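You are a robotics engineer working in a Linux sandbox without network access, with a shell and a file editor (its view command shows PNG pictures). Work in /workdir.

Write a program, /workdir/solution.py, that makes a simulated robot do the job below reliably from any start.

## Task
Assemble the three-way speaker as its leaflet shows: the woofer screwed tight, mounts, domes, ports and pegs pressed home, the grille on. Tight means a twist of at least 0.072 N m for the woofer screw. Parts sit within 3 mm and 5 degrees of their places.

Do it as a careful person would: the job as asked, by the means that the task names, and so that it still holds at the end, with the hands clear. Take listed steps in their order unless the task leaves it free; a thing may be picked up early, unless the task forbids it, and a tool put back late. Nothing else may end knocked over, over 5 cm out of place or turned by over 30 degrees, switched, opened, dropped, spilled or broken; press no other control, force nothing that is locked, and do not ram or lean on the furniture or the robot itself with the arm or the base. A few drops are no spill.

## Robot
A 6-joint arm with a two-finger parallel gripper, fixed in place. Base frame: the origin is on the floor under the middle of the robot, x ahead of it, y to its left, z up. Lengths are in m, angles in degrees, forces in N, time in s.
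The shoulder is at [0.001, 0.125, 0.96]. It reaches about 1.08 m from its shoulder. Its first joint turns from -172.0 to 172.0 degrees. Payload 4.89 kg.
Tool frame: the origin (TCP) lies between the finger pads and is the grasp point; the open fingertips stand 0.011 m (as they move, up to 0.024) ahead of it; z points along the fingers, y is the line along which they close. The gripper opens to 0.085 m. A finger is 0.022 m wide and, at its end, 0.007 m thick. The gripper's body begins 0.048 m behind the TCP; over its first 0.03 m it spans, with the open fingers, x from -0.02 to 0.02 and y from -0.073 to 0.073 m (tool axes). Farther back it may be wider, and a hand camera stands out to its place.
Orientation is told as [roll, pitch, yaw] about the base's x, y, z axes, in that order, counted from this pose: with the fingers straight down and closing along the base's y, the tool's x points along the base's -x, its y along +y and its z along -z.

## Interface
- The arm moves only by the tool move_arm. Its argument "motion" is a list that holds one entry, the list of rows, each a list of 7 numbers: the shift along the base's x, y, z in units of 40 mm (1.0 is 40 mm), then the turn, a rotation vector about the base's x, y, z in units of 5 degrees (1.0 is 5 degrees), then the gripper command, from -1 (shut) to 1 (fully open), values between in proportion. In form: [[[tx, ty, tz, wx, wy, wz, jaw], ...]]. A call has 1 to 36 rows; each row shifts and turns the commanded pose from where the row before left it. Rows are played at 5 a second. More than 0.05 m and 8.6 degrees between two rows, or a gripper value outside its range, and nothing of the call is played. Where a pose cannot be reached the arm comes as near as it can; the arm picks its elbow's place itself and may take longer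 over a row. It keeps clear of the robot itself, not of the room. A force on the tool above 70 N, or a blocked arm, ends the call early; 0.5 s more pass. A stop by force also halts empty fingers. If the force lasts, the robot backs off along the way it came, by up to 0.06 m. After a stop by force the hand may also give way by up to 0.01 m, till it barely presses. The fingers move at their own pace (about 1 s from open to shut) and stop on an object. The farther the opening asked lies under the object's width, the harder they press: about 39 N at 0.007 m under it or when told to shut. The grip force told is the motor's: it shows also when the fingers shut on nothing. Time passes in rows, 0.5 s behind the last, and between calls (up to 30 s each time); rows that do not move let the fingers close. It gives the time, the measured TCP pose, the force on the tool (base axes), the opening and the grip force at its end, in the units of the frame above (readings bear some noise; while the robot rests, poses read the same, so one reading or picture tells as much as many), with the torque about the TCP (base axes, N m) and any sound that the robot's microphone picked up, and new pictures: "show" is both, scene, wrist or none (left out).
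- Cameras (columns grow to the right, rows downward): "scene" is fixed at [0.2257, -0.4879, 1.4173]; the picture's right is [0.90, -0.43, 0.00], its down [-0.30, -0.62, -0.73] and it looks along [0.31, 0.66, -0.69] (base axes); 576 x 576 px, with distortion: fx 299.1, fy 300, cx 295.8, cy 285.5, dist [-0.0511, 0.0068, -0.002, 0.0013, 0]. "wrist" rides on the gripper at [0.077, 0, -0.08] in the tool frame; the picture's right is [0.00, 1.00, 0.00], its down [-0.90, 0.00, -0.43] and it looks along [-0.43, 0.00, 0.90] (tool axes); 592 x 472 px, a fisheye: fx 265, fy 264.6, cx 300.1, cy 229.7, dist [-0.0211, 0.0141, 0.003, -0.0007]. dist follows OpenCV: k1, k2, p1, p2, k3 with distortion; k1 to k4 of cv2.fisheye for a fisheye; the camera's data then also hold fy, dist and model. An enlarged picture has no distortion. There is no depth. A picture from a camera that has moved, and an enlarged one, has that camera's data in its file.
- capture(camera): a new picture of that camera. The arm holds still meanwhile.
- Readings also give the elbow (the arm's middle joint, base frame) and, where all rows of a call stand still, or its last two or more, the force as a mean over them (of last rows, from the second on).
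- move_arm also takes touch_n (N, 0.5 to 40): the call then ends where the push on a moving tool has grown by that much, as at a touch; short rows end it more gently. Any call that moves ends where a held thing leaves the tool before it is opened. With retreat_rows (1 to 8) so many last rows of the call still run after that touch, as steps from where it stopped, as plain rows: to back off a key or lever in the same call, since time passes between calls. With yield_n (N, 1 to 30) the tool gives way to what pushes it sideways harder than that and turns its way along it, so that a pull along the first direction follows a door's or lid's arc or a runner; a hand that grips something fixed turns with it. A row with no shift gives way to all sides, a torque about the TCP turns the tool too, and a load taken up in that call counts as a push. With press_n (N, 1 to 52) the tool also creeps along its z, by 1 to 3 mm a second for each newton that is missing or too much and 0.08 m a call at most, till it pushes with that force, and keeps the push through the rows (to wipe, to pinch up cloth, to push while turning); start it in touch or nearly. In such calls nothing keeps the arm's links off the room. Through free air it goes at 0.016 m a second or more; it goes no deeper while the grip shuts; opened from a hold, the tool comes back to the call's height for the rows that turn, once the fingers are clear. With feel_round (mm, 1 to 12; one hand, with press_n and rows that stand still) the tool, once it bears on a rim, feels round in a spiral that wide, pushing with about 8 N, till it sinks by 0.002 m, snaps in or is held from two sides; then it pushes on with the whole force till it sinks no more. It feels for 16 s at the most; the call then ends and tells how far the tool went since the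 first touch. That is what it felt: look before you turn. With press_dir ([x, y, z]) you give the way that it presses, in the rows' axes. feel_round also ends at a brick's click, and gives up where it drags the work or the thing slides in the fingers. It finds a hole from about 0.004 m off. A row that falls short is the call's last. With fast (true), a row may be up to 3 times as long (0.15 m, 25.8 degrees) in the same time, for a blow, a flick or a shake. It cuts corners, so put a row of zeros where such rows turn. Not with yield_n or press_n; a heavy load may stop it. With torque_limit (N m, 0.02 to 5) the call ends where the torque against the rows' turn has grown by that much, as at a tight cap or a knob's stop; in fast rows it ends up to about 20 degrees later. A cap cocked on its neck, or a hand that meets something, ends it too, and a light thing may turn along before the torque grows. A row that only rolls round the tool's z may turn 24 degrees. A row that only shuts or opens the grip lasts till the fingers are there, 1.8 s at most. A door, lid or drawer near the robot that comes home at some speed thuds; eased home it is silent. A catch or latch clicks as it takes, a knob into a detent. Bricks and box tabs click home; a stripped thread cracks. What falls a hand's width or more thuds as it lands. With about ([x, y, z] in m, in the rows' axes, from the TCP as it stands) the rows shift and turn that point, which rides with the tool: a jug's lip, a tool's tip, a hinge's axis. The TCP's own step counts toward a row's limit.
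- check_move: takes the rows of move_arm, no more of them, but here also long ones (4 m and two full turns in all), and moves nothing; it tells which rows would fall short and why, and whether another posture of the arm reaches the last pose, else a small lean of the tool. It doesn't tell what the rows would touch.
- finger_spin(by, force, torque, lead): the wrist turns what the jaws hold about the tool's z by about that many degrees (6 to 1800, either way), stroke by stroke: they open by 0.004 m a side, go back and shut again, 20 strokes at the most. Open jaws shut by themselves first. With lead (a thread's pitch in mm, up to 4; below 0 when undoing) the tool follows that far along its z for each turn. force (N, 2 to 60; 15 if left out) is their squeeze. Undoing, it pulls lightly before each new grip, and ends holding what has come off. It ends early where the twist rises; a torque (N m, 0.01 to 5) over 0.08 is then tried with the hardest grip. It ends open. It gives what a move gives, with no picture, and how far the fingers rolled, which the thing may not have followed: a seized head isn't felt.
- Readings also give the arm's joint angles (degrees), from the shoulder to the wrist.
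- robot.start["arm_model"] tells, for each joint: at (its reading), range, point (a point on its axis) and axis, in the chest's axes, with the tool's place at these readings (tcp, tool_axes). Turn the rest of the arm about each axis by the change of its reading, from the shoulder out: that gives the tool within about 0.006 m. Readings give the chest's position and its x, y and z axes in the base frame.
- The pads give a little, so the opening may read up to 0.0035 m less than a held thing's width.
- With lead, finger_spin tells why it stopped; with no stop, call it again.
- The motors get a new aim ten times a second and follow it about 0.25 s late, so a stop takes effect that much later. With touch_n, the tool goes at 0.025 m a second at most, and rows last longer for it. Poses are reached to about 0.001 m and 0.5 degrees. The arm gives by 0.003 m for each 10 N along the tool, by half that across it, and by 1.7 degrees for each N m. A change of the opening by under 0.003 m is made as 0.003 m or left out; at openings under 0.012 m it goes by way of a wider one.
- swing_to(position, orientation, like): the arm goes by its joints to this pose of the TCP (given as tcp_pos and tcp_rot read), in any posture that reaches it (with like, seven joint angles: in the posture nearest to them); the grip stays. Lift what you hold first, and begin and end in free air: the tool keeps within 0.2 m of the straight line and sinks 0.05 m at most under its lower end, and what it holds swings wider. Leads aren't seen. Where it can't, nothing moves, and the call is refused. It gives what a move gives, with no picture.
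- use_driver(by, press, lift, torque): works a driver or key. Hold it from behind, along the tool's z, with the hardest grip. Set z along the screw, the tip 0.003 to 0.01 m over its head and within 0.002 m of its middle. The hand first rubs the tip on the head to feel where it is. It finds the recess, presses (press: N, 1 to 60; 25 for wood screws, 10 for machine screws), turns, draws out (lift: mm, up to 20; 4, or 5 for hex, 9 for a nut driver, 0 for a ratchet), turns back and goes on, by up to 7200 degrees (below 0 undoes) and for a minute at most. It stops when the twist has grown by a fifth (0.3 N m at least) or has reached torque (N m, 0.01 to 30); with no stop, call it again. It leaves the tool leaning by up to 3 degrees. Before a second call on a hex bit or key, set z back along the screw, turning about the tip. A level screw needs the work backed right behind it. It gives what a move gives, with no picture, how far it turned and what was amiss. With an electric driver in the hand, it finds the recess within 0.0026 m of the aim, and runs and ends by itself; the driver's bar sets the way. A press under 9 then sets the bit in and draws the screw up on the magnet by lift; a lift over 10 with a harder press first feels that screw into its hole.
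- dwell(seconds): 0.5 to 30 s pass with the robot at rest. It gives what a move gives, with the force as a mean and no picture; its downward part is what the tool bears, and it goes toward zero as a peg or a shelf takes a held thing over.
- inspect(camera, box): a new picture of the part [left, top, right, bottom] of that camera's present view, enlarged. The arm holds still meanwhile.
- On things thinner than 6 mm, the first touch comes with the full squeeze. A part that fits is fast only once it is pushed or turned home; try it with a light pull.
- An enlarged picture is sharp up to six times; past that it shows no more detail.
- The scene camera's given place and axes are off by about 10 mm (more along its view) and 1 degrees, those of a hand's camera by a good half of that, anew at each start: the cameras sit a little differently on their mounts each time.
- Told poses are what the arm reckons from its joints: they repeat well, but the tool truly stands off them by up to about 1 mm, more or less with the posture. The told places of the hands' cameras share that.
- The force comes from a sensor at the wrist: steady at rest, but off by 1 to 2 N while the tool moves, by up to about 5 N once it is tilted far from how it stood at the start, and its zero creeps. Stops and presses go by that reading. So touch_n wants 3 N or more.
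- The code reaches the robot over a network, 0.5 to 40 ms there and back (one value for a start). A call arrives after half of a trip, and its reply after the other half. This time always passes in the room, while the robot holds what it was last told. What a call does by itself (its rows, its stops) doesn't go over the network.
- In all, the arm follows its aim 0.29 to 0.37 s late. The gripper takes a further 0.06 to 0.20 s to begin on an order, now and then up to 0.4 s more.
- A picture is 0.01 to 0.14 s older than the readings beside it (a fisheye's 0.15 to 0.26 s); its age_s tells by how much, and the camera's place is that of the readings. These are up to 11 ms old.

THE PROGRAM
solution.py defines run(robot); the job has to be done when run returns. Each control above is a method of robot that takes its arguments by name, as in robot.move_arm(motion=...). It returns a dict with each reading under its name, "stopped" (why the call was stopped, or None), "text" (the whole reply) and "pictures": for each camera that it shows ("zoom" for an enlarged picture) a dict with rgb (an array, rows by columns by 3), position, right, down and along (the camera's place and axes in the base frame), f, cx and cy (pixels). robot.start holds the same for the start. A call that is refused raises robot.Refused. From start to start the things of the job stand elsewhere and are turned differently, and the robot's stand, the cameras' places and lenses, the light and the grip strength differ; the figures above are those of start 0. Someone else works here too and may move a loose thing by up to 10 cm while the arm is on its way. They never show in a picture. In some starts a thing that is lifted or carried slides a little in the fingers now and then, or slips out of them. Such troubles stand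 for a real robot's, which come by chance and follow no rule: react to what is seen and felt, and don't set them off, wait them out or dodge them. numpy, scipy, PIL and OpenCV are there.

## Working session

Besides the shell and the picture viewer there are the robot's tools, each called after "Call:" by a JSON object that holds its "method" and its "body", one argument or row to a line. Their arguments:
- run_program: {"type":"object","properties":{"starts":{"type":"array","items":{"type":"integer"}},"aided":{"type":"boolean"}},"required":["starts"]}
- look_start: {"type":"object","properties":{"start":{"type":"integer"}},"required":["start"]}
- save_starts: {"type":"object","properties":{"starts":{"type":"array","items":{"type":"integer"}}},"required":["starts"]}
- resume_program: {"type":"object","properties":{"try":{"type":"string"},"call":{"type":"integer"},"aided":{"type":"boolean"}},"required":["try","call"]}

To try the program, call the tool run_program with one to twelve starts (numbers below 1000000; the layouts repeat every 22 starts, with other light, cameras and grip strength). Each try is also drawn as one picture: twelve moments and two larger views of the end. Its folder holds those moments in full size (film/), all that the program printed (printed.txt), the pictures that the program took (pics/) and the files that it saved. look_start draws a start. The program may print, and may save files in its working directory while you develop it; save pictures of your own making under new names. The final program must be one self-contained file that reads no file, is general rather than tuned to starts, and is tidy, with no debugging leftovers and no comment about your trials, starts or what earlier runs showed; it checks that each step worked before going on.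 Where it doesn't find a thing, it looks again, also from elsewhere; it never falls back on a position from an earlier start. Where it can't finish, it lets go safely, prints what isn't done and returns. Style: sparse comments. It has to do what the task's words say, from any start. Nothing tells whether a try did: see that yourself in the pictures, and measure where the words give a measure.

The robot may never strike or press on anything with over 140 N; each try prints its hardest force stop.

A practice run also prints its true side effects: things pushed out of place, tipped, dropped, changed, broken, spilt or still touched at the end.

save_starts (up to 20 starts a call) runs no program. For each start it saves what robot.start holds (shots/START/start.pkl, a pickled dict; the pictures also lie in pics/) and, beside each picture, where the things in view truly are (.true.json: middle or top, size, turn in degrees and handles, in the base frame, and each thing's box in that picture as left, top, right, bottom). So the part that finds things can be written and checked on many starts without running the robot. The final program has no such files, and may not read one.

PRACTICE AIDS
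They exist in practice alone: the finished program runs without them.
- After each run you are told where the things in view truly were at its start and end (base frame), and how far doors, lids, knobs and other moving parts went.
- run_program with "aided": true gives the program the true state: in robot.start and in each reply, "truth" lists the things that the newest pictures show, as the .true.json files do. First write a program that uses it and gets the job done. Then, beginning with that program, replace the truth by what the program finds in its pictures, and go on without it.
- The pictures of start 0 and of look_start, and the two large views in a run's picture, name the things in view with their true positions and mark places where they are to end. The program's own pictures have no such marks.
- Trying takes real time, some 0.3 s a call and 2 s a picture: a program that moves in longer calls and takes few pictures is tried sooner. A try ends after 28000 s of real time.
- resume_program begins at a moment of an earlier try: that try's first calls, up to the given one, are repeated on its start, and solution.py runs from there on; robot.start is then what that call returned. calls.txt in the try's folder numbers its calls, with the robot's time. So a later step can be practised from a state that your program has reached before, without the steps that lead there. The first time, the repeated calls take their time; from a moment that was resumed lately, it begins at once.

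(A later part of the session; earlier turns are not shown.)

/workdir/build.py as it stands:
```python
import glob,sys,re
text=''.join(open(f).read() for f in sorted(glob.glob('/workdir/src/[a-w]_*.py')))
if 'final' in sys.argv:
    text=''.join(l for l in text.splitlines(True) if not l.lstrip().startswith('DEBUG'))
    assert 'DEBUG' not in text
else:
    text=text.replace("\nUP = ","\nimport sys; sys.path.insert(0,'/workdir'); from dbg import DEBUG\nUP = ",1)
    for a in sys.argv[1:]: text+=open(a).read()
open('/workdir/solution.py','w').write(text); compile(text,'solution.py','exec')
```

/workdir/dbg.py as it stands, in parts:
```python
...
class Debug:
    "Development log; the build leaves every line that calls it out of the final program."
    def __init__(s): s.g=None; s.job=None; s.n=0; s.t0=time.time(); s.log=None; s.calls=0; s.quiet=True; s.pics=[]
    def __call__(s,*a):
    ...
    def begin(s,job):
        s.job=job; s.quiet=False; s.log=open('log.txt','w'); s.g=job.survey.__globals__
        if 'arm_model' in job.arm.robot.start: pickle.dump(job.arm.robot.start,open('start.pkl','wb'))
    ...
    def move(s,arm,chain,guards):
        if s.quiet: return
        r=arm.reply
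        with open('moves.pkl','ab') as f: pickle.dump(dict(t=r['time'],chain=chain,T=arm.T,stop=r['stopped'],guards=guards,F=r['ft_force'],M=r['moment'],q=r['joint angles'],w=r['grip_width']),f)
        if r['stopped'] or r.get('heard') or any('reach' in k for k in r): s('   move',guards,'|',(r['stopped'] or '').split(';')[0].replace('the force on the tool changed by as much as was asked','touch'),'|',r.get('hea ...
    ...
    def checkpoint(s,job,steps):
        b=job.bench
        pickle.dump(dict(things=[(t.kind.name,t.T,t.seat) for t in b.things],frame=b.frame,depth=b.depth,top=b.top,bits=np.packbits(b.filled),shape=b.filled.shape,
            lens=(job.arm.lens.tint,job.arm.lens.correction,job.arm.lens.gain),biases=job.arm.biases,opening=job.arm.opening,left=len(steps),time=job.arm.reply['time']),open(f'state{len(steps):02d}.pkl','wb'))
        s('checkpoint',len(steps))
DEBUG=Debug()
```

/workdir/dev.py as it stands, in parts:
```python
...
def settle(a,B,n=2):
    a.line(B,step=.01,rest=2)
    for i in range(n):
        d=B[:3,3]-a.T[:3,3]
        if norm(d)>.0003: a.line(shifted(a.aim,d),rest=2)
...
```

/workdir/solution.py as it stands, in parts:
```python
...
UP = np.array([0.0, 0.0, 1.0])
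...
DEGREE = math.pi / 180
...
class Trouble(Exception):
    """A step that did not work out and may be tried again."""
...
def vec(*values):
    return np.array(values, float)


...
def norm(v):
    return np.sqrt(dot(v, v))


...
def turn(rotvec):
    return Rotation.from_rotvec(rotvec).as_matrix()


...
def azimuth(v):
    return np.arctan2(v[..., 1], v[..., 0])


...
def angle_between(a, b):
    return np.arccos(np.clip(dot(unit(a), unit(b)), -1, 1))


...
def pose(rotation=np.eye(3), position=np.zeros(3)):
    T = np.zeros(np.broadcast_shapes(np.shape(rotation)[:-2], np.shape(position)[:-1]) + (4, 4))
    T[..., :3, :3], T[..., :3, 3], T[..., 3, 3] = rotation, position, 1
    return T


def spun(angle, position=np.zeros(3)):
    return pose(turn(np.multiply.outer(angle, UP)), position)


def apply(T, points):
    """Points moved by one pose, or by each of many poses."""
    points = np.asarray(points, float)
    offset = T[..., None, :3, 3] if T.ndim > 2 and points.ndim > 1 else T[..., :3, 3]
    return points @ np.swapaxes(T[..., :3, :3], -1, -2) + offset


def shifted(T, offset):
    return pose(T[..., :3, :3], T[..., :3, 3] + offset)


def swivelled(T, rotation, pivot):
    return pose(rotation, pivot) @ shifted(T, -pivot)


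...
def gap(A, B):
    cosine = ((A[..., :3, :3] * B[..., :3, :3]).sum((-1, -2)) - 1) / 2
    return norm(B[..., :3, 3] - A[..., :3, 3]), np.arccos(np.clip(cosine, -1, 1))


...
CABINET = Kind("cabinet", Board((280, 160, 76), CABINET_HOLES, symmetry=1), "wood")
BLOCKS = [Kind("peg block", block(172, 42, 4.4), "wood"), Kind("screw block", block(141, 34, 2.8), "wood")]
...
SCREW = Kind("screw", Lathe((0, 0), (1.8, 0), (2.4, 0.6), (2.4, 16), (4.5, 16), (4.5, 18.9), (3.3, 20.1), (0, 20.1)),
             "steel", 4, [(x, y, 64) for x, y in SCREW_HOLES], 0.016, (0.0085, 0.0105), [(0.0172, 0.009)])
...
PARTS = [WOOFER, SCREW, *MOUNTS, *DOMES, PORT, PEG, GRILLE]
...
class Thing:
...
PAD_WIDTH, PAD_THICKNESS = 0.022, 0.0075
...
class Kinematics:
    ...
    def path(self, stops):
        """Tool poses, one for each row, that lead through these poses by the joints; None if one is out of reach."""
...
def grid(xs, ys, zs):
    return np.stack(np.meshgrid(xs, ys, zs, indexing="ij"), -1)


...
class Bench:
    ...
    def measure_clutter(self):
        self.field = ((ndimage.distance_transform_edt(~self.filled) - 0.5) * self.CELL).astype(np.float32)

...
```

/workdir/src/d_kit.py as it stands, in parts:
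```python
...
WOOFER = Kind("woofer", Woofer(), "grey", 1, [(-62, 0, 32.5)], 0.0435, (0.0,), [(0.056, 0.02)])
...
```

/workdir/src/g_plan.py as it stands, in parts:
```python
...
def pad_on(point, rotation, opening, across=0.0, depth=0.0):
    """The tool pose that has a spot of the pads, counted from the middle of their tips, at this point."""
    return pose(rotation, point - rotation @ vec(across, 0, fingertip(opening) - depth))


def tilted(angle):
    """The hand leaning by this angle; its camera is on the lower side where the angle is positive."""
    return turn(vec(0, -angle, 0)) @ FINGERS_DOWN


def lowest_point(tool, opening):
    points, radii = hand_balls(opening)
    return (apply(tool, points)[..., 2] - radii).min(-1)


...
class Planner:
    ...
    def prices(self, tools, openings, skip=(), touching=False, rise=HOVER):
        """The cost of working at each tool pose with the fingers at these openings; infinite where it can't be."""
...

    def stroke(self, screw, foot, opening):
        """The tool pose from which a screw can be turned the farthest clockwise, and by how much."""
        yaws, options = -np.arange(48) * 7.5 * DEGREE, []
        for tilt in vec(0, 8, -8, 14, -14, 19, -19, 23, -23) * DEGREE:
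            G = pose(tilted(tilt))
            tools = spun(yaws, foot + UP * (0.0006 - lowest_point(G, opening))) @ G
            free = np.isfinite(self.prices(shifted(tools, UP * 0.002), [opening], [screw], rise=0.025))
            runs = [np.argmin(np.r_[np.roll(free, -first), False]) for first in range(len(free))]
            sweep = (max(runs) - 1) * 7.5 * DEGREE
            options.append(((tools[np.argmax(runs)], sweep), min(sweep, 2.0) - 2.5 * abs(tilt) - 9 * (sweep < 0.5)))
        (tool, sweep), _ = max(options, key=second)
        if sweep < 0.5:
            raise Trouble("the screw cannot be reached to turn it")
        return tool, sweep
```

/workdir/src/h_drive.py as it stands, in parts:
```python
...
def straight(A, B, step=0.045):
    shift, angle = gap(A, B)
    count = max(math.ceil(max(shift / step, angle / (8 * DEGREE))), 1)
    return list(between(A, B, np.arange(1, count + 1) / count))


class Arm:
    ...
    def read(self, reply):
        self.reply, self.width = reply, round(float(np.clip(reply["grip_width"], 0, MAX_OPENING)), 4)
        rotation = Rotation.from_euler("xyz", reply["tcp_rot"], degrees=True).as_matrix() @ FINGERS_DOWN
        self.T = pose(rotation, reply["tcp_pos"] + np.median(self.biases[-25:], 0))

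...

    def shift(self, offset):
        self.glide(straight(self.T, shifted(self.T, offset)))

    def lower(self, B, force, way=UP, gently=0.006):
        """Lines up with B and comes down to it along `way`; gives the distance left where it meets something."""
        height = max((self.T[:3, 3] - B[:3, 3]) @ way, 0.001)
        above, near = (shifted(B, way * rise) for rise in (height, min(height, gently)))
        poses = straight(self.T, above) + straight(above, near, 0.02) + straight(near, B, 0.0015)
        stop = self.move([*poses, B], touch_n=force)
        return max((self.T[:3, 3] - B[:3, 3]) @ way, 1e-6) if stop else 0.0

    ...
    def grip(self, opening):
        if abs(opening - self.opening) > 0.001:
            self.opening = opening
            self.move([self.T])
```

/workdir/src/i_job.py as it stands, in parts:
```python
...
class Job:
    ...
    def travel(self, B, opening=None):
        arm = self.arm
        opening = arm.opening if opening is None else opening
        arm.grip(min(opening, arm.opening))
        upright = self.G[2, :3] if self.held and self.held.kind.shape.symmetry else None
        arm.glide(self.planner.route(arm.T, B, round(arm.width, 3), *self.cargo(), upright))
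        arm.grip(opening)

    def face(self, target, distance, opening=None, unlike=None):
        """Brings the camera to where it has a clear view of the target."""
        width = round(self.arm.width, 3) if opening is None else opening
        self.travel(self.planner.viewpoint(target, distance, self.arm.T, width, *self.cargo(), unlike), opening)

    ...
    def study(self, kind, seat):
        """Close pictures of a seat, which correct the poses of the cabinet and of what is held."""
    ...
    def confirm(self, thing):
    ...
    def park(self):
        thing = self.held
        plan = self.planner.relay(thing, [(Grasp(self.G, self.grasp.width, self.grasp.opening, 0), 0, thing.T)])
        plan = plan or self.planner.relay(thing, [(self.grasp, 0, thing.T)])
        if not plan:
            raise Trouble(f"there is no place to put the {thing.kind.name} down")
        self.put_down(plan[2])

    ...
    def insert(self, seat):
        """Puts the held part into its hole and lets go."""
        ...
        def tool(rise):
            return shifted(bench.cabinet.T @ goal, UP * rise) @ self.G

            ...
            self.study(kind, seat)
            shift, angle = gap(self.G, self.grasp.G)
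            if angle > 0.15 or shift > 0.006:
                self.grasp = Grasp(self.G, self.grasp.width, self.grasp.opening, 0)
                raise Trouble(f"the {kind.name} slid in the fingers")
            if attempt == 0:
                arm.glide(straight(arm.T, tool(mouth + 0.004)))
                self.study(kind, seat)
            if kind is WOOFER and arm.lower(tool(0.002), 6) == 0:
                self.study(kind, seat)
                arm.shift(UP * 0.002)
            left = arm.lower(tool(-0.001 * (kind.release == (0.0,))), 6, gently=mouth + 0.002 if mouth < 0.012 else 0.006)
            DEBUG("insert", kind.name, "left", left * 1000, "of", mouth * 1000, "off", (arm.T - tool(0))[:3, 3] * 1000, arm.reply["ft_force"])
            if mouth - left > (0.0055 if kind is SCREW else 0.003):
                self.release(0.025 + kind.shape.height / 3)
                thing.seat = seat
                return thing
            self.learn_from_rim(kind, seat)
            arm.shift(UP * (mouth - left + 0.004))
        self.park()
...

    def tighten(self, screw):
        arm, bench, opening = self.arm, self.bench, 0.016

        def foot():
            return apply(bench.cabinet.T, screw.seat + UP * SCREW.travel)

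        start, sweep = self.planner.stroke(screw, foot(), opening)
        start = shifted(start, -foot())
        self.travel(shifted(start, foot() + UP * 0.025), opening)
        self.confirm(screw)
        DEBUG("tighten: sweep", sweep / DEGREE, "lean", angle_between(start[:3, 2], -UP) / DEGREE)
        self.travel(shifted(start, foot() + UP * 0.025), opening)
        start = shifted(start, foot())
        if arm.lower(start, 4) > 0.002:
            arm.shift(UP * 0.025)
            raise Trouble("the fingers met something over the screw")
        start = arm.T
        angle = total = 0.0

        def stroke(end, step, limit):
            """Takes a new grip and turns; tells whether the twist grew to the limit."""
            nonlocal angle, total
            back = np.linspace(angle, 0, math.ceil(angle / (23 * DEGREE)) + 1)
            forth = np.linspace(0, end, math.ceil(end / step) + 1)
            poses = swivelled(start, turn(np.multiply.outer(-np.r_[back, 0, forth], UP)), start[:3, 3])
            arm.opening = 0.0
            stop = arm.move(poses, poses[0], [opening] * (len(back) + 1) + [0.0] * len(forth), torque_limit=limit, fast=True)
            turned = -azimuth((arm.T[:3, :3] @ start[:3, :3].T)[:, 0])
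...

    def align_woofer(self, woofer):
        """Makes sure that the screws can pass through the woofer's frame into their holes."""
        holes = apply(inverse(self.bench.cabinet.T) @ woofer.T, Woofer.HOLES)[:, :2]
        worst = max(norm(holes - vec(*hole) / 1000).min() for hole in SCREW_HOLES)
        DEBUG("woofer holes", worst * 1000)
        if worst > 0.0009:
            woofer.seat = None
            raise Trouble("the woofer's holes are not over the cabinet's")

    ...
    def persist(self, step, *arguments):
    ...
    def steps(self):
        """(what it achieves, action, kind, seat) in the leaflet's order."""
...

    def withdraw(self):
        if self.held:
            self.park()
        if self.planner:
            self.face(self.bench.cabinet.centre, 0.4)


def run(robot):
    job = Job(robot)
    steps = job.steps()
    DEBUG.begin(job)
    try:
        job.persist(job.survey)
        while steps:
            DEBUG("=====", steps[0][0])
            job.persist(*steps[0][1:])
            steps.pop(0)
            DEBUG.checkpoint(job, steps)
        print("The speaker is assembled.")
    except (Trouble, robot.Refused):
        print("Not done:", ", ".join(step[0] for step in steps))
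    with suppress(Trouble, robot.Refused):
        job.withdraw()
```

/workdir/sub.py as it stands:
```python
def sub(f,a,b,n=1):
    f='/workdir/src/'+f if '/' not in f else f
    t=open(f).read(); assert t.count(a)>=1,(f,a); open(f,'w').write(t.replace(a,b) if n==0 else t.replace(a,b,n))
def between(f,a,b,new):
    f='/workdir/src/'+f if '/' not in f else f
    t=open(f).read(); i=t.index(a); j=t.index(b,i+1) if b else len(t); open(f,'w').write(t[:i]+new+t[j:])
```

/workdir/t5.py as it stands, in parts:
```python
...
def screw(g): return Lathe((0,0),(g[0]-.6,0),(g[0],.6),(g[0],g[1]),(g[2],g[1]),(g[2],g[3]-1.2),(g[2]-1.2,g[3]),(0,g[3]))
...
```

```bash
cd /workdir && cat > /tmp/e.py <<'EOF'
import sys; sys.path.insert(0,'/workdir')
from sub import *
sub('h_drive.py','''    def shift(self, offset):''','''    def settle(self, B):
        """Takes up what is left of the way to B."""
        for _ in range(3):
            if gap(self.T, B)[0] > 0.00022:
                self.move([B])

    def shift(self, offset):''')
sub('h_drive.py','''        poses = straight(self.T, above) + straight(above, near, 0.02) + straight(near, B, 0.0015)
''','''        poses = straight(self.T, above) + straight(above, near, 0.02) + straight(near, B, 0.0015)
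''')
between('g_plan.py','    def stroke(self, screw, foot, opening):',None,'''    def stroke(self, screw, foot, opening):
        """The tool pose, fingertips at a screw's foot, from which it turns the farthest clockwise, and how far."""
        yaws, options = -np.arange(48) * 7.5 * DEGREE, []
        for tilt in vec(0, 6, -6, 10, -10, 14, -14, 19, -19, 24, -24) * DEGREE:
            G = pad_on(np.zeros(3), tilted(tilt), opening, np.sign(tilt) * (PAD_WIDTH / 2 - 0.0025))
            tools = spun(yaws, foot - UP * lowest_point(G, opening)) @ G
            free = np.isfinite(self.prices(shifted(tools, UP * 0.0025), [opening], [screw], rise=0.025))
            runs = [np.argmin(np.r_[np.roll(free, -first), False]) for first in range(len(free))]
            sweep = (max(runs) - 1) * 7.5 * DEGREE
            options.append(((tools[np.argmax(runs)], sweep), min(sweep, 2.0) - 2.5 * abs(tilt) - 9 * (sweep < 0.5)))
        (tool, sweep), _ = max(options, key=second)
        if sweep < 0.5:
            raise Trouble("the screw cannot be reached to turn it")
        return tool, sweep
''')
open('/workdir/src/h_drive.py','a').write('''

class Ratchet:
    """Turns a screw with the fingertips, stroke by stroke, just clear of the face that its head closes on."""
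    OPENING, LEAD, CLEARANCE, STEP = 0.016, 0.0008, 0.0004, 23 * DEGREE

    def __init__(self, arm, start, foot):
        self.arm, self.start, self.foot = arm, start, foot
        self.angle = self.total = 0.0

    def poses(self, first, last, step, rises):
        count = math.ceil(abs(last - first) / step) + 1
        turned = swivelled(self.start, turn(np.outer(np.linspace(first, last, count), -UP)), self.foot)
        return shifted(turned, np.outer(self.CLEARANCE + np.linspace(*rises, count), UP))

    def stroke(self, angle, torque, step=STEP):
        """Takes a new grip and turns; tells whether the screw alone withstood that torque."""
        arm, sink = self.arm, self.LEAD * angle / (2 * math.pi)
        arm.opening = self.OPENING
        back, forth = self.poses(self.angle, 0, self.STEP, (sink, sink)), self.poses(0, angle, step, (sink, 0))
        arm.move([arm.T, *back], fast=True)
        arm.settle(forth[0])
        arm.opening = 0.0
        stop = arm.move(forth, forth[0], torque_limit=torque, fast=True)
        turned = -azimuth((arm.T[:3, :3] @ self.start[:3, :3].T)[:, 0])
        self.angle = max((turned + 0.1) % (2 * math.pi) - 0.1, 0.0)
        self.total += self.angle
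        DEBUG("stroke", round(self.angle / DEGREE), "of", round(angle / DEGREE), torque, stop and stop[:60], arm.width, "clear", (arm.T[2, 3] - self.start[2, 3]) * 1000, "M", arm.reply["moment"], "F", arm.reply["ft_force"], arm.reply.get("heard"))
        return "torque" in str(stop) and self.gripping and arm.T[2, 3] > self.start[2, 3] + 0.0001

    @property
    def gripping(self):
        return abs(self.arm.width - SCREW.shape.width) < 0.002

    def tighten(self, sweep):
        """Runs the screw in and turns it hard; tells whether it then stands the twist that counts as tight."""
        short, slowly = min(sweep, 36 * DEGREE), 4 * DEGREE
        for _ in range(math.ceil(8 * 2 * math.pi / sweep)):
            if not self.stroke(sweep, 0.07) and self.gripping:
                continue
            if self.stroke(short, 0.08, slowly):
                self.stroke(short, 0.115, slowly)
                if self.stroke(short, 0.08, slowly):
                    return True
            if not self.gripping:
                break
        return False
''')
between('i_job.py','    def tighten(self, screw):','    def align_woofer','''    def tighten(self, screw):
        arm, bench, opening = self.arm, self.bench, Ratchet.OPENING
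        foot = apply(bench.cabinet.T, screw.seat + UP * SCREW.travel)
        start, sweep = self.planner.stroke(screw, foot, opening)
        self.travel(shifted(start, UP * 0.025), opening)
        self.confirm(screw)
        DEBUG("tighten: sweep", sweep / DEGREE, "lean", angle_between(start[:3, 2], -UP) / DEGREE)
        moved = apply(bench.cabinet.T, screw.seat + UP * SCREW.travel) - foot
        start, foot = shifted(start, moved), foot + moved
        self.travel(shifted(start, UP * 0.025), opening)
        tight = 0 < arm.lower(shifted(start, -UP * 0.003), 4) < 0.005
        DEBUG("floor", (arm.T - start)[:3, 3] * 1000, arm.reply["ft_force"])
        tight = tight and Ratchet(arm, shifted(start, UP * (arm.T - start)[2, 3]), foot).tighten(sweep)
        arm.grip(opening)
        arm.shift(UP * 0.025)
        screw.T = bench.cabinet.T @ pose(position=screw.seat + UP * (0 if tight else 0.002))
        if self.confirm(screw) > 0.001 or not tight:
            raise Trouble("the screw is not tight")

''')
EOF
python3 /tmp/e.py
cat > resume.py <<'EOF'
"resume.py RUN NN [steps to do]: builds solution.py so that it goes on from that checkpoint; prints the call number."
import sys,pickle,os,subprocess,re
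run,nn=sys.argv[1],int(sys.argv[2]); todo=sys.argv[3] if len(sys.argv)>3 else ':'
d=f'/workdir/runs/{run}'; S=run.split('start')[1]
st=f'{d}/start.pkl' if os.path.exists(f'{d}/start.pkl') else f'/workdir/shots/{S}/start.pkl'
state=pickle.load(open(f'{d}/state{nn:02d}.pkl','rb'))
open('/tmp/shim.py','w').write(f'''

def run(robot):
    import pickle,shutil
    class Proxy:
        start=pickle.load(open({st!r},'rb'))
        def __getattr__(s,k): return getattr(robot,k)
    job=Job(Proxy()); steps=job.steps(); arm=job.arm
    s=pickle.load(open('{d}/state{nn:02d}.pkl','rb'))
    arm.lens.tint,arm.lens.correction,arm.lens.gain=s['lens']; arm.biases=s['biases']; arm.opening=s['opening']
    arm.read(robot.dwell(seconds=0.5))
    kinds={{k.name:k for k in [CABINET,*BLOCKS,*PARTS]}}
    b=object.__new__(Bench); b.things=[]
    for name,T,seat in s['things']:
        if seat is not None: seat=min((x[3] for x in steps if x[2].name==name),key=lambda x:norm(x-seat))
        b.things.append(Thing(kinds[name],T,seat))
    b.cabinet=b.things[0]; b.base=arm.kinematics.base; b.top=s['top']; b.frame=s['frame']; b.depth=s['depth']; b.refuted=[]
    b.origin=vec(-b.SPAN,-0.06,0)
    b.voxels=grid(*(np.arange(lo,hi,b.CELL) for lo,hi in zip(b.origin,(b.SPAN,b.depth+0.03,b.TALLEST+0.06))))
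    b.filled=np.unpackbits(s['bits'])[:np.prod(s['shape'])].reshape(s['shape']).astype(bool); b.measure_clutter()
    job.bench=b; job.planner=Planner(arm.kinematics,b)
    DEBUG.begin(job)
    job.work(steps[-s['left']:], slice(*[int(x) if x else None for x in {todo!r}.split(':')]))
''')
subprocess.run(['python3','build.py','/tmp/shim.py'])
t=open('solution.py').read()
t=t.replace("def work(self, steps):","def work(self, steps, part=slice(None)):\n        later=steps[part.stop:] if part.stop else []; steps=steps[part]; DEBUG.later=len(later)")
open('solution.py','w').write(t)
print([l.strip() for l in open(f'{d}/calls.txt') if re.match(r'\d+ [\d.]+ s',l) and abs(float(l.split()[1])-state['time'])<0.11], state['time'])
EOF
python3 - <<'EOF'
import sys; sys.path.insert(0,'/workdir')
from sub import *
between('i_job.py','    def withdraw(self):',None,'''    def withdraw(self):
        if self.held:
            self.park()
        if self.planner:
            self.face(self.bench.cabinet.centre, 0.4)

    def work(self, steps):
        try:
            if not self.bench:
                self.persist(self.survey)
            while steps:
                DEBUG("=====", steps[0][0])
                self.persist(*steps[0][1:])
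                steps.pop(0)
                DEBUG.checkpoint(self, steps)
            print("The speaker is assembled.")
        except (Trouble, self.arm.robot.Refused):
            print("Not done:", ", ".join(step[0] for step in steps))
        with suppress(Trouble, self.arm.robot.Refused):
            self.withdraw()


def run(robot):
    job = Job(robot)
    DEBUG.begin(job)
    job.work(job.steps())
''')
sub('/workdir/dbg.py',"left=len(steps),time","left=len(steps)+s.later,time")
sub('/workdir/dbg.py',"state{len(steps):02d}","state{len(steps)+s.later:02d}")
sub('/workdir/dbg.py',"s('checkpoint',len(steps))","s('checkpoint',len(steps)+s.later)")
sub('/workdir/dbg.py',"s.pics=[]","s.pics=[]; s.later=0")
EOF
python3 resume.py 026_start34 15
```

```text
['209 333.6 s move_arm', '210 333.6 s inspect', '211 333.6 s inspect'] 333.6
```

```bash
cd /workdir && python3 - <<'EOF'
import sys; sys.path.insert(0,'/workdir')
from sub import *
sub('i_job.py','''            if kind is WOOFER and arm.lower(tool(0.002), 6) == 0:
                self.study(kind, seat)
                arm.shift(UP * 0.002)
''','''            if kind is WOOFER and arm.lower(tool(0.003), 6) == 0:
                self.study(kind, seat)
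                arm.settle(tool(0.002))
            elif kind is not WOOFER:
                arm.settle(tool(mouth + 0.003))
''')
EOF
python3 resume.py 026_start34 15
```

```text
['209 333.6 s move_arm', '210 333.6 s inspect', '211 333.6 s inspect'] 333.6
```

Call:
{"method": "resume_program", "body": {
  "try": "026_start34",
  "call": 211
}}

```text
start 34: the program ran to its end; ended at 1393 s after 685 calls; force stops 0; side effects: none; picture: runs/028_start34/film.png
truly, at the start (base frame, m): three-way cabinet middle [0.697, 0.428, 0.758], turned 56.0 degrees; square woofer middle [0.92, 0.297, 0.753], turned -128.0 degrees; slatted grille middle [0.543, 0.673, 0.725], turned -47.0 degrees; woofer screw middle [0.552, 0.229, 0.723], turned -41.0 degrees; midrange mount middle [0.451, 0.335, 0.74], turned 141.0 degrees; dome midrange middle [0.76, 0.25, 0.739], turned -2.0 degrees; tweeter mount middle [0.513, 0.285, 0.735], turned 78.0 degrees; dome tweeter middle [0.833, 0.067, 0.734], turned 117.0 degrees; bass port middle [0.733, 0.158, 0.736], turned 127.0 degrees; bass port middle [0.69, 0.024, 0.736], turned -92.0 degrees; grille peg middle [0.226, 0.505, 0.727], turned 100.0 degrees; grille peg middle [0.441, 0.516, 0.727], turned -141.0 degrees; grille peg middle [0.527, 0.738, 0.737], turned -9.0 degrees; grille peg middle [0.355, 0.369, 0.727], turned -128.0 degrees; screw block middle [0.718, 0.095, 0.73], turned -45.0 degrees
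truly, at the end (base frame, m): three-way cabinet middle [0.696, 0.428, 0.758], turned 56.0 degrees; square woofer middle [0.661, 0.376, 0.785], turned -124.0 degrees; slatted grille middle [0.696, 0.428, 0.831], turned -123.0 degrees; midrange mount middle [0.709, 0.448, 0.782], turned 30.0 degrees; dome midrange middle [0.709, 0.448, 0.795], turned 4.0 degrees; tweeter mount middle [0.751, 0.511, 0.787], turned 89.0 degrees; dome tweeter middle [0.751, 0.511, 0.8], turned 159.0 degrees; bass port middle [0.775, 0.457, 0.778], turned -77.0 degrees; bass port middle [0.693, 0.511, 0.778], turned 179.0 degrees; grille peg middle [0.571, 0.359, 0.812], turned 146.0 degrees; grille peg middle [0.821, 0.496, 0.812], turned -94.0 degrees; grille peg middle [0.711, 0.569, 0.811], turned 176.0 degrees; leaflet middle [0.894, 0.611, 0.853], turned -45.0 degrees; electric cross screwdriver middle [1.002, 0.156, 0.879], turned 49.0 degrees
truly, parts that move: way bar (green end pushed in: it drives in; red: o slides from -5 (shut) to 5 (open) mm: 5 at the start, 5 to 5 on the way, 5 at the end; electric cross screwdriver shaft turns from 0 (shut) to 360 (open) degrees: 0 at the start, 0 to 0 on the way, 0 at the end
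the screw is not tight; trying again
the fingers met something over the port; trying again
the cabinet was not where it had been; trying again
the cabinet was not where it had been; trying again
the cabinet was not where it had been; trying again
the cabinet was not where it had been; trying again
the cabinet was not where it had been; trying again
The speaker is assembled.
```

View /workdir/runs/028_start34/film.png

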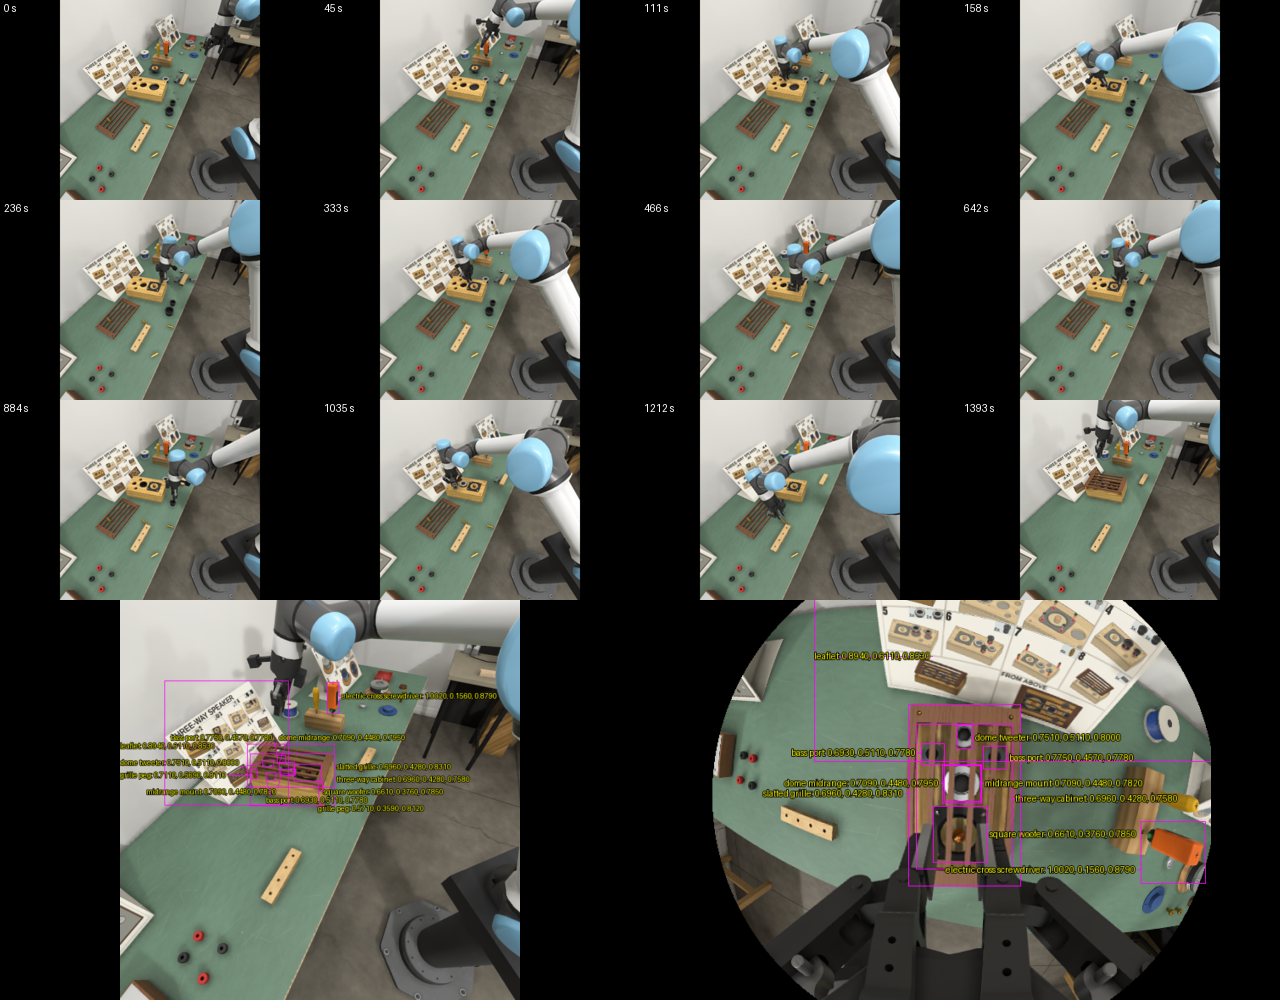

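```bash
cd /workdir; cut -c1-175 runs/028_start34/log.txt | grep -v cand | sed -n '1,115p' | grep -v "move {'torque"
```

```text
 334.7   172 ===== screw 1 tight
 347.5   178    #1 register cabinet q 0.89 d [-0.26  0.04 -0.48] rot [-0.   -0.   -0.15]
 347.5   178    #2 sight screw q 0.74 d [ 0.01 -0.23 -0.12] rot [-0.61 -0.31  0.  ] [-0.27 -0.14  4.57]
 347.5   178 tighten: sweep 337.5 lean 0
 352.1   181    move {'touch_n': 4} | stopped in row 9: touch |  F [-0.3, 0.3, 0.7] err [ 0.59 -0.12  3.08]
 352.1   181 floor [ 0.59 -0.12  0.08] [-0.3, 0.3, 0.7]
 359.8   190 stroke 338 of 338 0.07 None 0.0087 clear 0.1 M [-0.01, -0.07, 0.0] F [-0.5, 0.5, 0.1] None
 370.0   201 stroke 181 of 338 0.07 stopped in row 10: the torque grew by the amount asked; the  0.0087 clear -0.4 M [0.01, -0.02, -0.01] F [0.2, -0.3, 0.1] None
 380.6   213 stroke 337 of 338 0.07 None 0.0087 clear 0.1 M [-0.06, -0.09, 0.0] F [-0.3, 0.2, 0.1] None
 391.6   224 stroke 337 of 338 0.07 None 0.0093 clear -0.3 M [0.01, -0.08, 0.02] F [-0.7, 0.0, 0.1] None
 403.4   239 stroke 338 of 338 0.07 None 0.0087 clear 0.1 M [-0.09, -0.05, -0.01] F [-1.2, 0.1, 3.3] None
 414.5   251 stroke 338 of 338 0.07 None 0.0087 clear 0.5 M [-0.08, -0.03, 0.0] F [0.2, -0.1, 1.6] None
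 425.8   262 stroke 313 of 338 0.07 stopped in row 16: the torque grew by the amount asked; the  0.0087 clear 0.4 M [-0.07, -0.17, 0.02] F [-1.2, 0.0, -0.4] None
 433.3   268 stroke 25 of 36 0.08 stopped in row 9: the torque grew by the amount asked; the c 0.0087 clear 0.3 M [-0.04, -0.04, -0.03] F [-0.2, 0.3, 0.3] None
 440.4   273 stroke 36 of 36 0.115 stopped in row 10: the torque grew by the amount asked; the  0.0087 clear 0.4 M [-0.07, -0.08, -0.02] F [-0.4, 0.3, -0.2] None
 443.8   276 stroke 6 of 36 0.08 stopped in row 4: the torque grew by the amount asked; the c 0.0087 clear 0.6 M [-0.06, -0.03, -0.04] F [-0.2, 0.5, -0.4] None
 446.1   279    #3 register cabinet q 0.98 d [-0.17 -0.35 -0.25] rot [-0.   -0.   -0.06]
 446.1   279    #4 sight screw q 0.82 d [-0.07  0.06 -0.7 ] rot [-0.3  -0.13  0.  ] [-0.02  0.04 -0.7 ]
 446.1   279 checkpoint 14
 446.1   279 ===== screw 2 tight
 448.9   282    #5 register cabinet q 0.95 d [-0.16  0.19  0.33] rot [0.   0.   0.09]
 448.9   282    #6 sight screw q 0.77 d [ 0.22  0.02 -0.42] rot [0.02 0.23 0.  ] [ 0.15 -0.1   4.29]
 448.9   282 tighten: sweep 330 lean 0
 453.4   285    move {'touch_n': 4} | stopped in row 9: touch |  F [-0.4, 0.8, 0.3] err [ 0.34 -0.2   2.76]
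 453.4   285 floor [ 0.34 -0.2  -0.24] [-0.4, 0.8, 0.3]
 461.3   294 stroke 331 of 330 0.07 None 0.0087 clear 0.6 M [-0.04, -0.08, 0.02] F [-0.3, 0.2, 0.2] None
 472.1   303 stroke 229 of 330 0.07 stopped in row 12: the torque grew by the amount asked; the  0.0087 clear 0 M [-0.12, -0.05, 0.01] F [-0.9, 0.3, 0.0] None
 480.5   308 stroke 139 of 330 0.07 stopped in row 9: the torque grew by the amount asked; the c 0.0087 clear 0.1 M [-0.1, -0.15, 0.03] F [-1.3, 0.0, 0.1] None
 491.0   318 stroke 330 of 330 0.07 None 0.0087 clear 0.5 M [-0.03, -0.03, 0.0] F [-1.0, -1.8, 0.0] None
 503.2   328 stroke 330 of 330 0.07 None 0.0087 clear 0.7 M [-0.15, -0.08, 0.01] F [0.5, -2.5, 0.4] None
 514.2   335 stroke 330 of 330 0.07 None 0.0087 clear 0.8 M [-0.1, -0.08, -0.01] F [-0.1, 0.2, -0.1] None
 524.1   342 stroke 156 of 330 0.07 stopped in row 10: the torque grew by the amount asked; the  0.0087 clear 0 M [-0.08, -0.02, 0.02] F [-0.9, 0.2, 0.6] None
 533.6   349 stroke 330 of 330 0.07 None 0.0087 clear 0.9 M [-0.01, -0.03, 0.04] F [-0.7, 0.6, 0.4] None
 541.8   353 stroke 4 of 330 0.07 stopped in row 3: the torque grew by the amount asked; the c 0.0087 clear 0.8 M [-0.1, -0.09, 0.0] F [-0.6, 0.0, 0.0] None
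 549.2   360 stroke 23 of 36 0.08 stopped in row 8: the torque grew by the amount asked; the c 0.0087 clear 1.2 M [-0.13, -0.12, -0.04] F [-0.9, 0.8, 0.1] None
 557.1   366 stroke 36 of 36 0.115 None 0.0087 clear 0.3 M [-0.11, -0.11, 0.07] F [-0.5, 0.7, 0.2] None
 562.9   369 stroke 1 of 36 0.08 stopped in row 3: the torque grew by the amount asked; the c 0.0087 clear 0.7 M [0.01, -0.09, -0.01] F [-0.7, 0.6, 0.2] None
 565.2   372    #7 register cabinet q 0.97 d [ 0.02 -0.25 -0.23] rot [0.   0.   0.06]
 565.2   372    #8 sight screw q 0.78 d [ 0.07 -0.08 -0.58] rot [ 0.05 -0.22  0.  ] [ 0.01 -0.13 -0.58]
 565.2   372 checkpoint 13
 565.2   372 ===== screw 3 tight
 568.0   374    #9 register cabinet q 0.91 d [-0.21  0.01  0.13] rot [-0.  -0.  -0.1]
 568.0   374    #10 sight screw q 0.78 d [-0.04 -0.08 -0.21] rot [ 0.53  0.08 -0.  ] [-0.07  0.05  4.14]
 568.0   374 tighten: sweep 337.5 lean 0
 572.6   378    move {'touch_n': 4} | stopped in row 9: touch |  F [-0.6, 0.4, 0.2] err [ 0.08 -0.75  3.05]
 572.6   378 floor [ 0.08 -0.75  0.05] [-0.6, 0.4, 0.2]
 580.7   386 stroke 338 of 338 0.07 None 0.0087 clear 0.3 M [0.02, -0.06, 0.0] F [-0.1, -0.4, 0.0] None
 592.5   394 stroke 338 of 338 0.07 None 0.0087 clear 0.6 M [-0.05, -0.09, 0.03] F [-0.7, 0.7, 3.2] None
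 603.9   405 stroke 338 of 338 0.07 None 0.0087 clear 1.2 M [-0.08, -0.02, 0.02] F [-0.3, 1.0, 2.6] None
 614.8   414 stroke 338 of 338 0.07 None 0.0087 clear 0.6 M [-0.14, -0.03, 0.02] F [-0.8, 1.3, 2.5] None
 626.6   426 stroke 338 of 338 0.07 None 0.0087 clear 0.6 M [-0.09, -0.01, 0.02] F [-0.4, 0.6, 2.9] None
 637.7   435 stroke 338 of 338 0.07 None 0.0087 clear 0.9 M [-0.09, -0.06, 0.02] F [-0.2, 1.0, 2.5] None
 647.0   445 stroke 193 of 338 0.07 stopped in row 10: the held thing left the tool; the command 0 clear 3.3 M [-0.05, -0.07, 0.01] F [-0.5, 0.5, 0.6] None
 654.5   451 stroke 9 of 36 0.08 stopped in row 4: the torque grew by the amount asked; the c 0.0087 clear 0 M [-0.04, -0.13, -0.03] F [-0.4, 0.2, -0.1] None
 661.0   455 stroke 51 of 338 0.07 stopped in row 4: the held thing left the tool; the commande 0 clear 3.4 M [-0.07, -0.07, 0.0] F [-0.3, 0.5, 0.7] None
 665.6   459 stroke 7 of 36 0.08 stopped in row 4: the torque grew by the amount asked; the c 0.0087 clear 0.4 M [-0.06, -0.11, -0.03] F [-0.7, 0.3, -0.1] None
 670.1   463 stroke 16 of 36 0.115 stopped in row 6: the torque grew by the amount asked; the c 0.0087 clear 0.3 M [-0.06, -0.09, -0.03] F [-0.5, 0.6, 0.3] None
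 677.1   470 stroke 13 of 36 0.08 stopped in row 5: the torque grew by the amount asked; the c 0.0087 clear 0 M [-0.1, -0.04, -0.01] F [-0.5, 0.5, 0.1] None
 683.7   476 stroke 74 of 338 0.07 stopped in row 5: the held thing left the tool; the commande 0 clear 3.6 M [-0.05, -0.11, 0.01] F [-0.4, 0.4, 1.3] None
 691.1   484 stroke 13 of 36 0.08 stopped in row 6: the torque grew by the amount asked; the c 0.0087 clear 0.7 M [-0.03, -0.08, -0.05] F [-0.3, -0.2, 0.1] None
 698.2   491 stroke 22 of 36 0.115 stopped in row 7: the torque grew by the amount asked; the c 0.0087 clear 0 M [0.01, -0.04, -0.03] F [-0.2, -0.4, 0.2] None
 704.2   495 stroke 7 of 36 0.08 stopped in row 4: the held thing left the tool; the commande 0 clear 3.5 M [-0.06, -0.11, 0.0] F [-0.5, 0.2, 0.9] None
 706.2   498    #11 register cabinet q 0.94 d [ 0.18 -0.31 -0.13] rot [-0.   -0.   -0.04]
 706.2   498    #12 sight screw q 0.77 d [ 0.21 -0.03 -2.64] rot [ 0.41  0.14 -0.  ] [ 0.14 -0.13 -0.64]
 708.0   500    #13 register cabinet q 0.94 d [ 0.06  0.11 -0.07] rot [-0.   -0.   -0.01]
 708.0   500    #14 sight screw q 0.71 d [-0.07 -0.24 -0.13] rot [ 0.58 -0.03 -0.  ] [-0.01 -0.15 -0.78]
 708.0   500 tighten: sweep 337.5 lean 0
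 712.5   504    move {'touch_n': 4} | stopped in row 8: touch |  F [-0.5, 0.2, 0.8] err [0.47 0.35 3.  ]
 712.5   504 floor [0.47 0.35 0.  ] [-0.5, 0.2, 0.8]
 717.8   509 stroke 20 of 338 0.07 stopped in row 4: the torque grew by the amount asked; the c 0.0087 clear 0.8 M [-0.05, -0.08, 0.01] F [-0.6, 0.1, 0.3] None
 724.4   515 stroke 15 of 36 0.08 stopped in row 6: the torque grew by the amount asked; the c 0.0087 clear 0.3 M [-0.08, -0.02, -0.03] F [-0.1, 0.6, -0.1] None
 731.5   520 stroke 22 of 36 0.115 stopped in row 8: the torque grew by the amount asked; the c 0.0087 clear 0.5 M [-0.03, -0.07, -0.03] F [-0.8, 0.2, 0.6] None
 738.1   525 stroke 15 of 36 0.08 stopped in row 6: the torque grew by the amount asked; the c 0.0087 clear 0.5 M [-0.07, -0.06, -0.07] F [-0.7, 0.5, 0.4] None
 740.2   528    #15 register cabinet q 0.93 d [-0.23  0.07 -0.02] rot [0.   0.   0.02]
 740.2   528    #16 sight screw q 0.76 d [-0.04 -0.06 -1.11] rot [ 0.08 -0.01  0.  ] [-0.06  0.01 -1.11]
 740.2   528 checkpoint 12
 740.2   528 ===== screw 4 tight
 743.0   531    #17 register cabinet q 0.91 d [ 0.08 -0.12  0.05] rot [-0.   -0.   -0.04]
 743.0   531    #18 sight screw q 0.74 d [-0.03  0.1  -0.25] rot [-0.46 -0.41  0.  ] [ 0.04 -0.05  4.39]
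 743.0   531 tighten: sweep 337.5 lean 0
 747.3   535    move {'touch_n': 4} | stopped in row 8: touch |  F [-0.6, 0.3, 0.4] err [-0.53 -0.01  3.26]
 747.3   535 floor [-0.53 -0.01  0.26] [-0.6, 0.3, 0.4]
 755.4   545 stroke 337 of 338 0.07 None 0.0087 clear 0.5 M [-0.1, 0.0, 0.01] F [-0.2, 0.7, 0.1] None
 766.4   554 stroke 338 of 338 0.07 None 0.0087 clear 0.4 M [0.0, -0.07, 0.0] F [-0.2, 0.5, 2.6] None
 778.3   565 stroke 338 of 338 0.07 None 0.0087 clear 1.3 M [-0.11, 0.0, 0.01] F [-1.4, -2.0, 3.1] None
 789.8   574 stroke 337 of 338 0.07 None 0.0087 clear 0.4 M [0.0, -0.03, 0.01] F [-3.2, 1.3, 3.3] None
 801.3   583 stroke 338 of 338 0.07 None 0.0087 clear 0.6 M [-0.12, -0.1, 0.01] F [-0.2, 0.8, 2.2] None
 813.4   595 stroke 338 of 338 0.07 None 0.0087 clear 0.4 M [0.02, -0.06, 0.01] F [-0.6, 0.2, 3.1] None
 823.3   603 stroke 172 of 338 0.07 stopped in row 11: the torque grew by the amount asked; the  0.0087 clear 0.4 M [-0.07, -0.06, -0.06] F [-0.1, 1.3, 0.2] None
```

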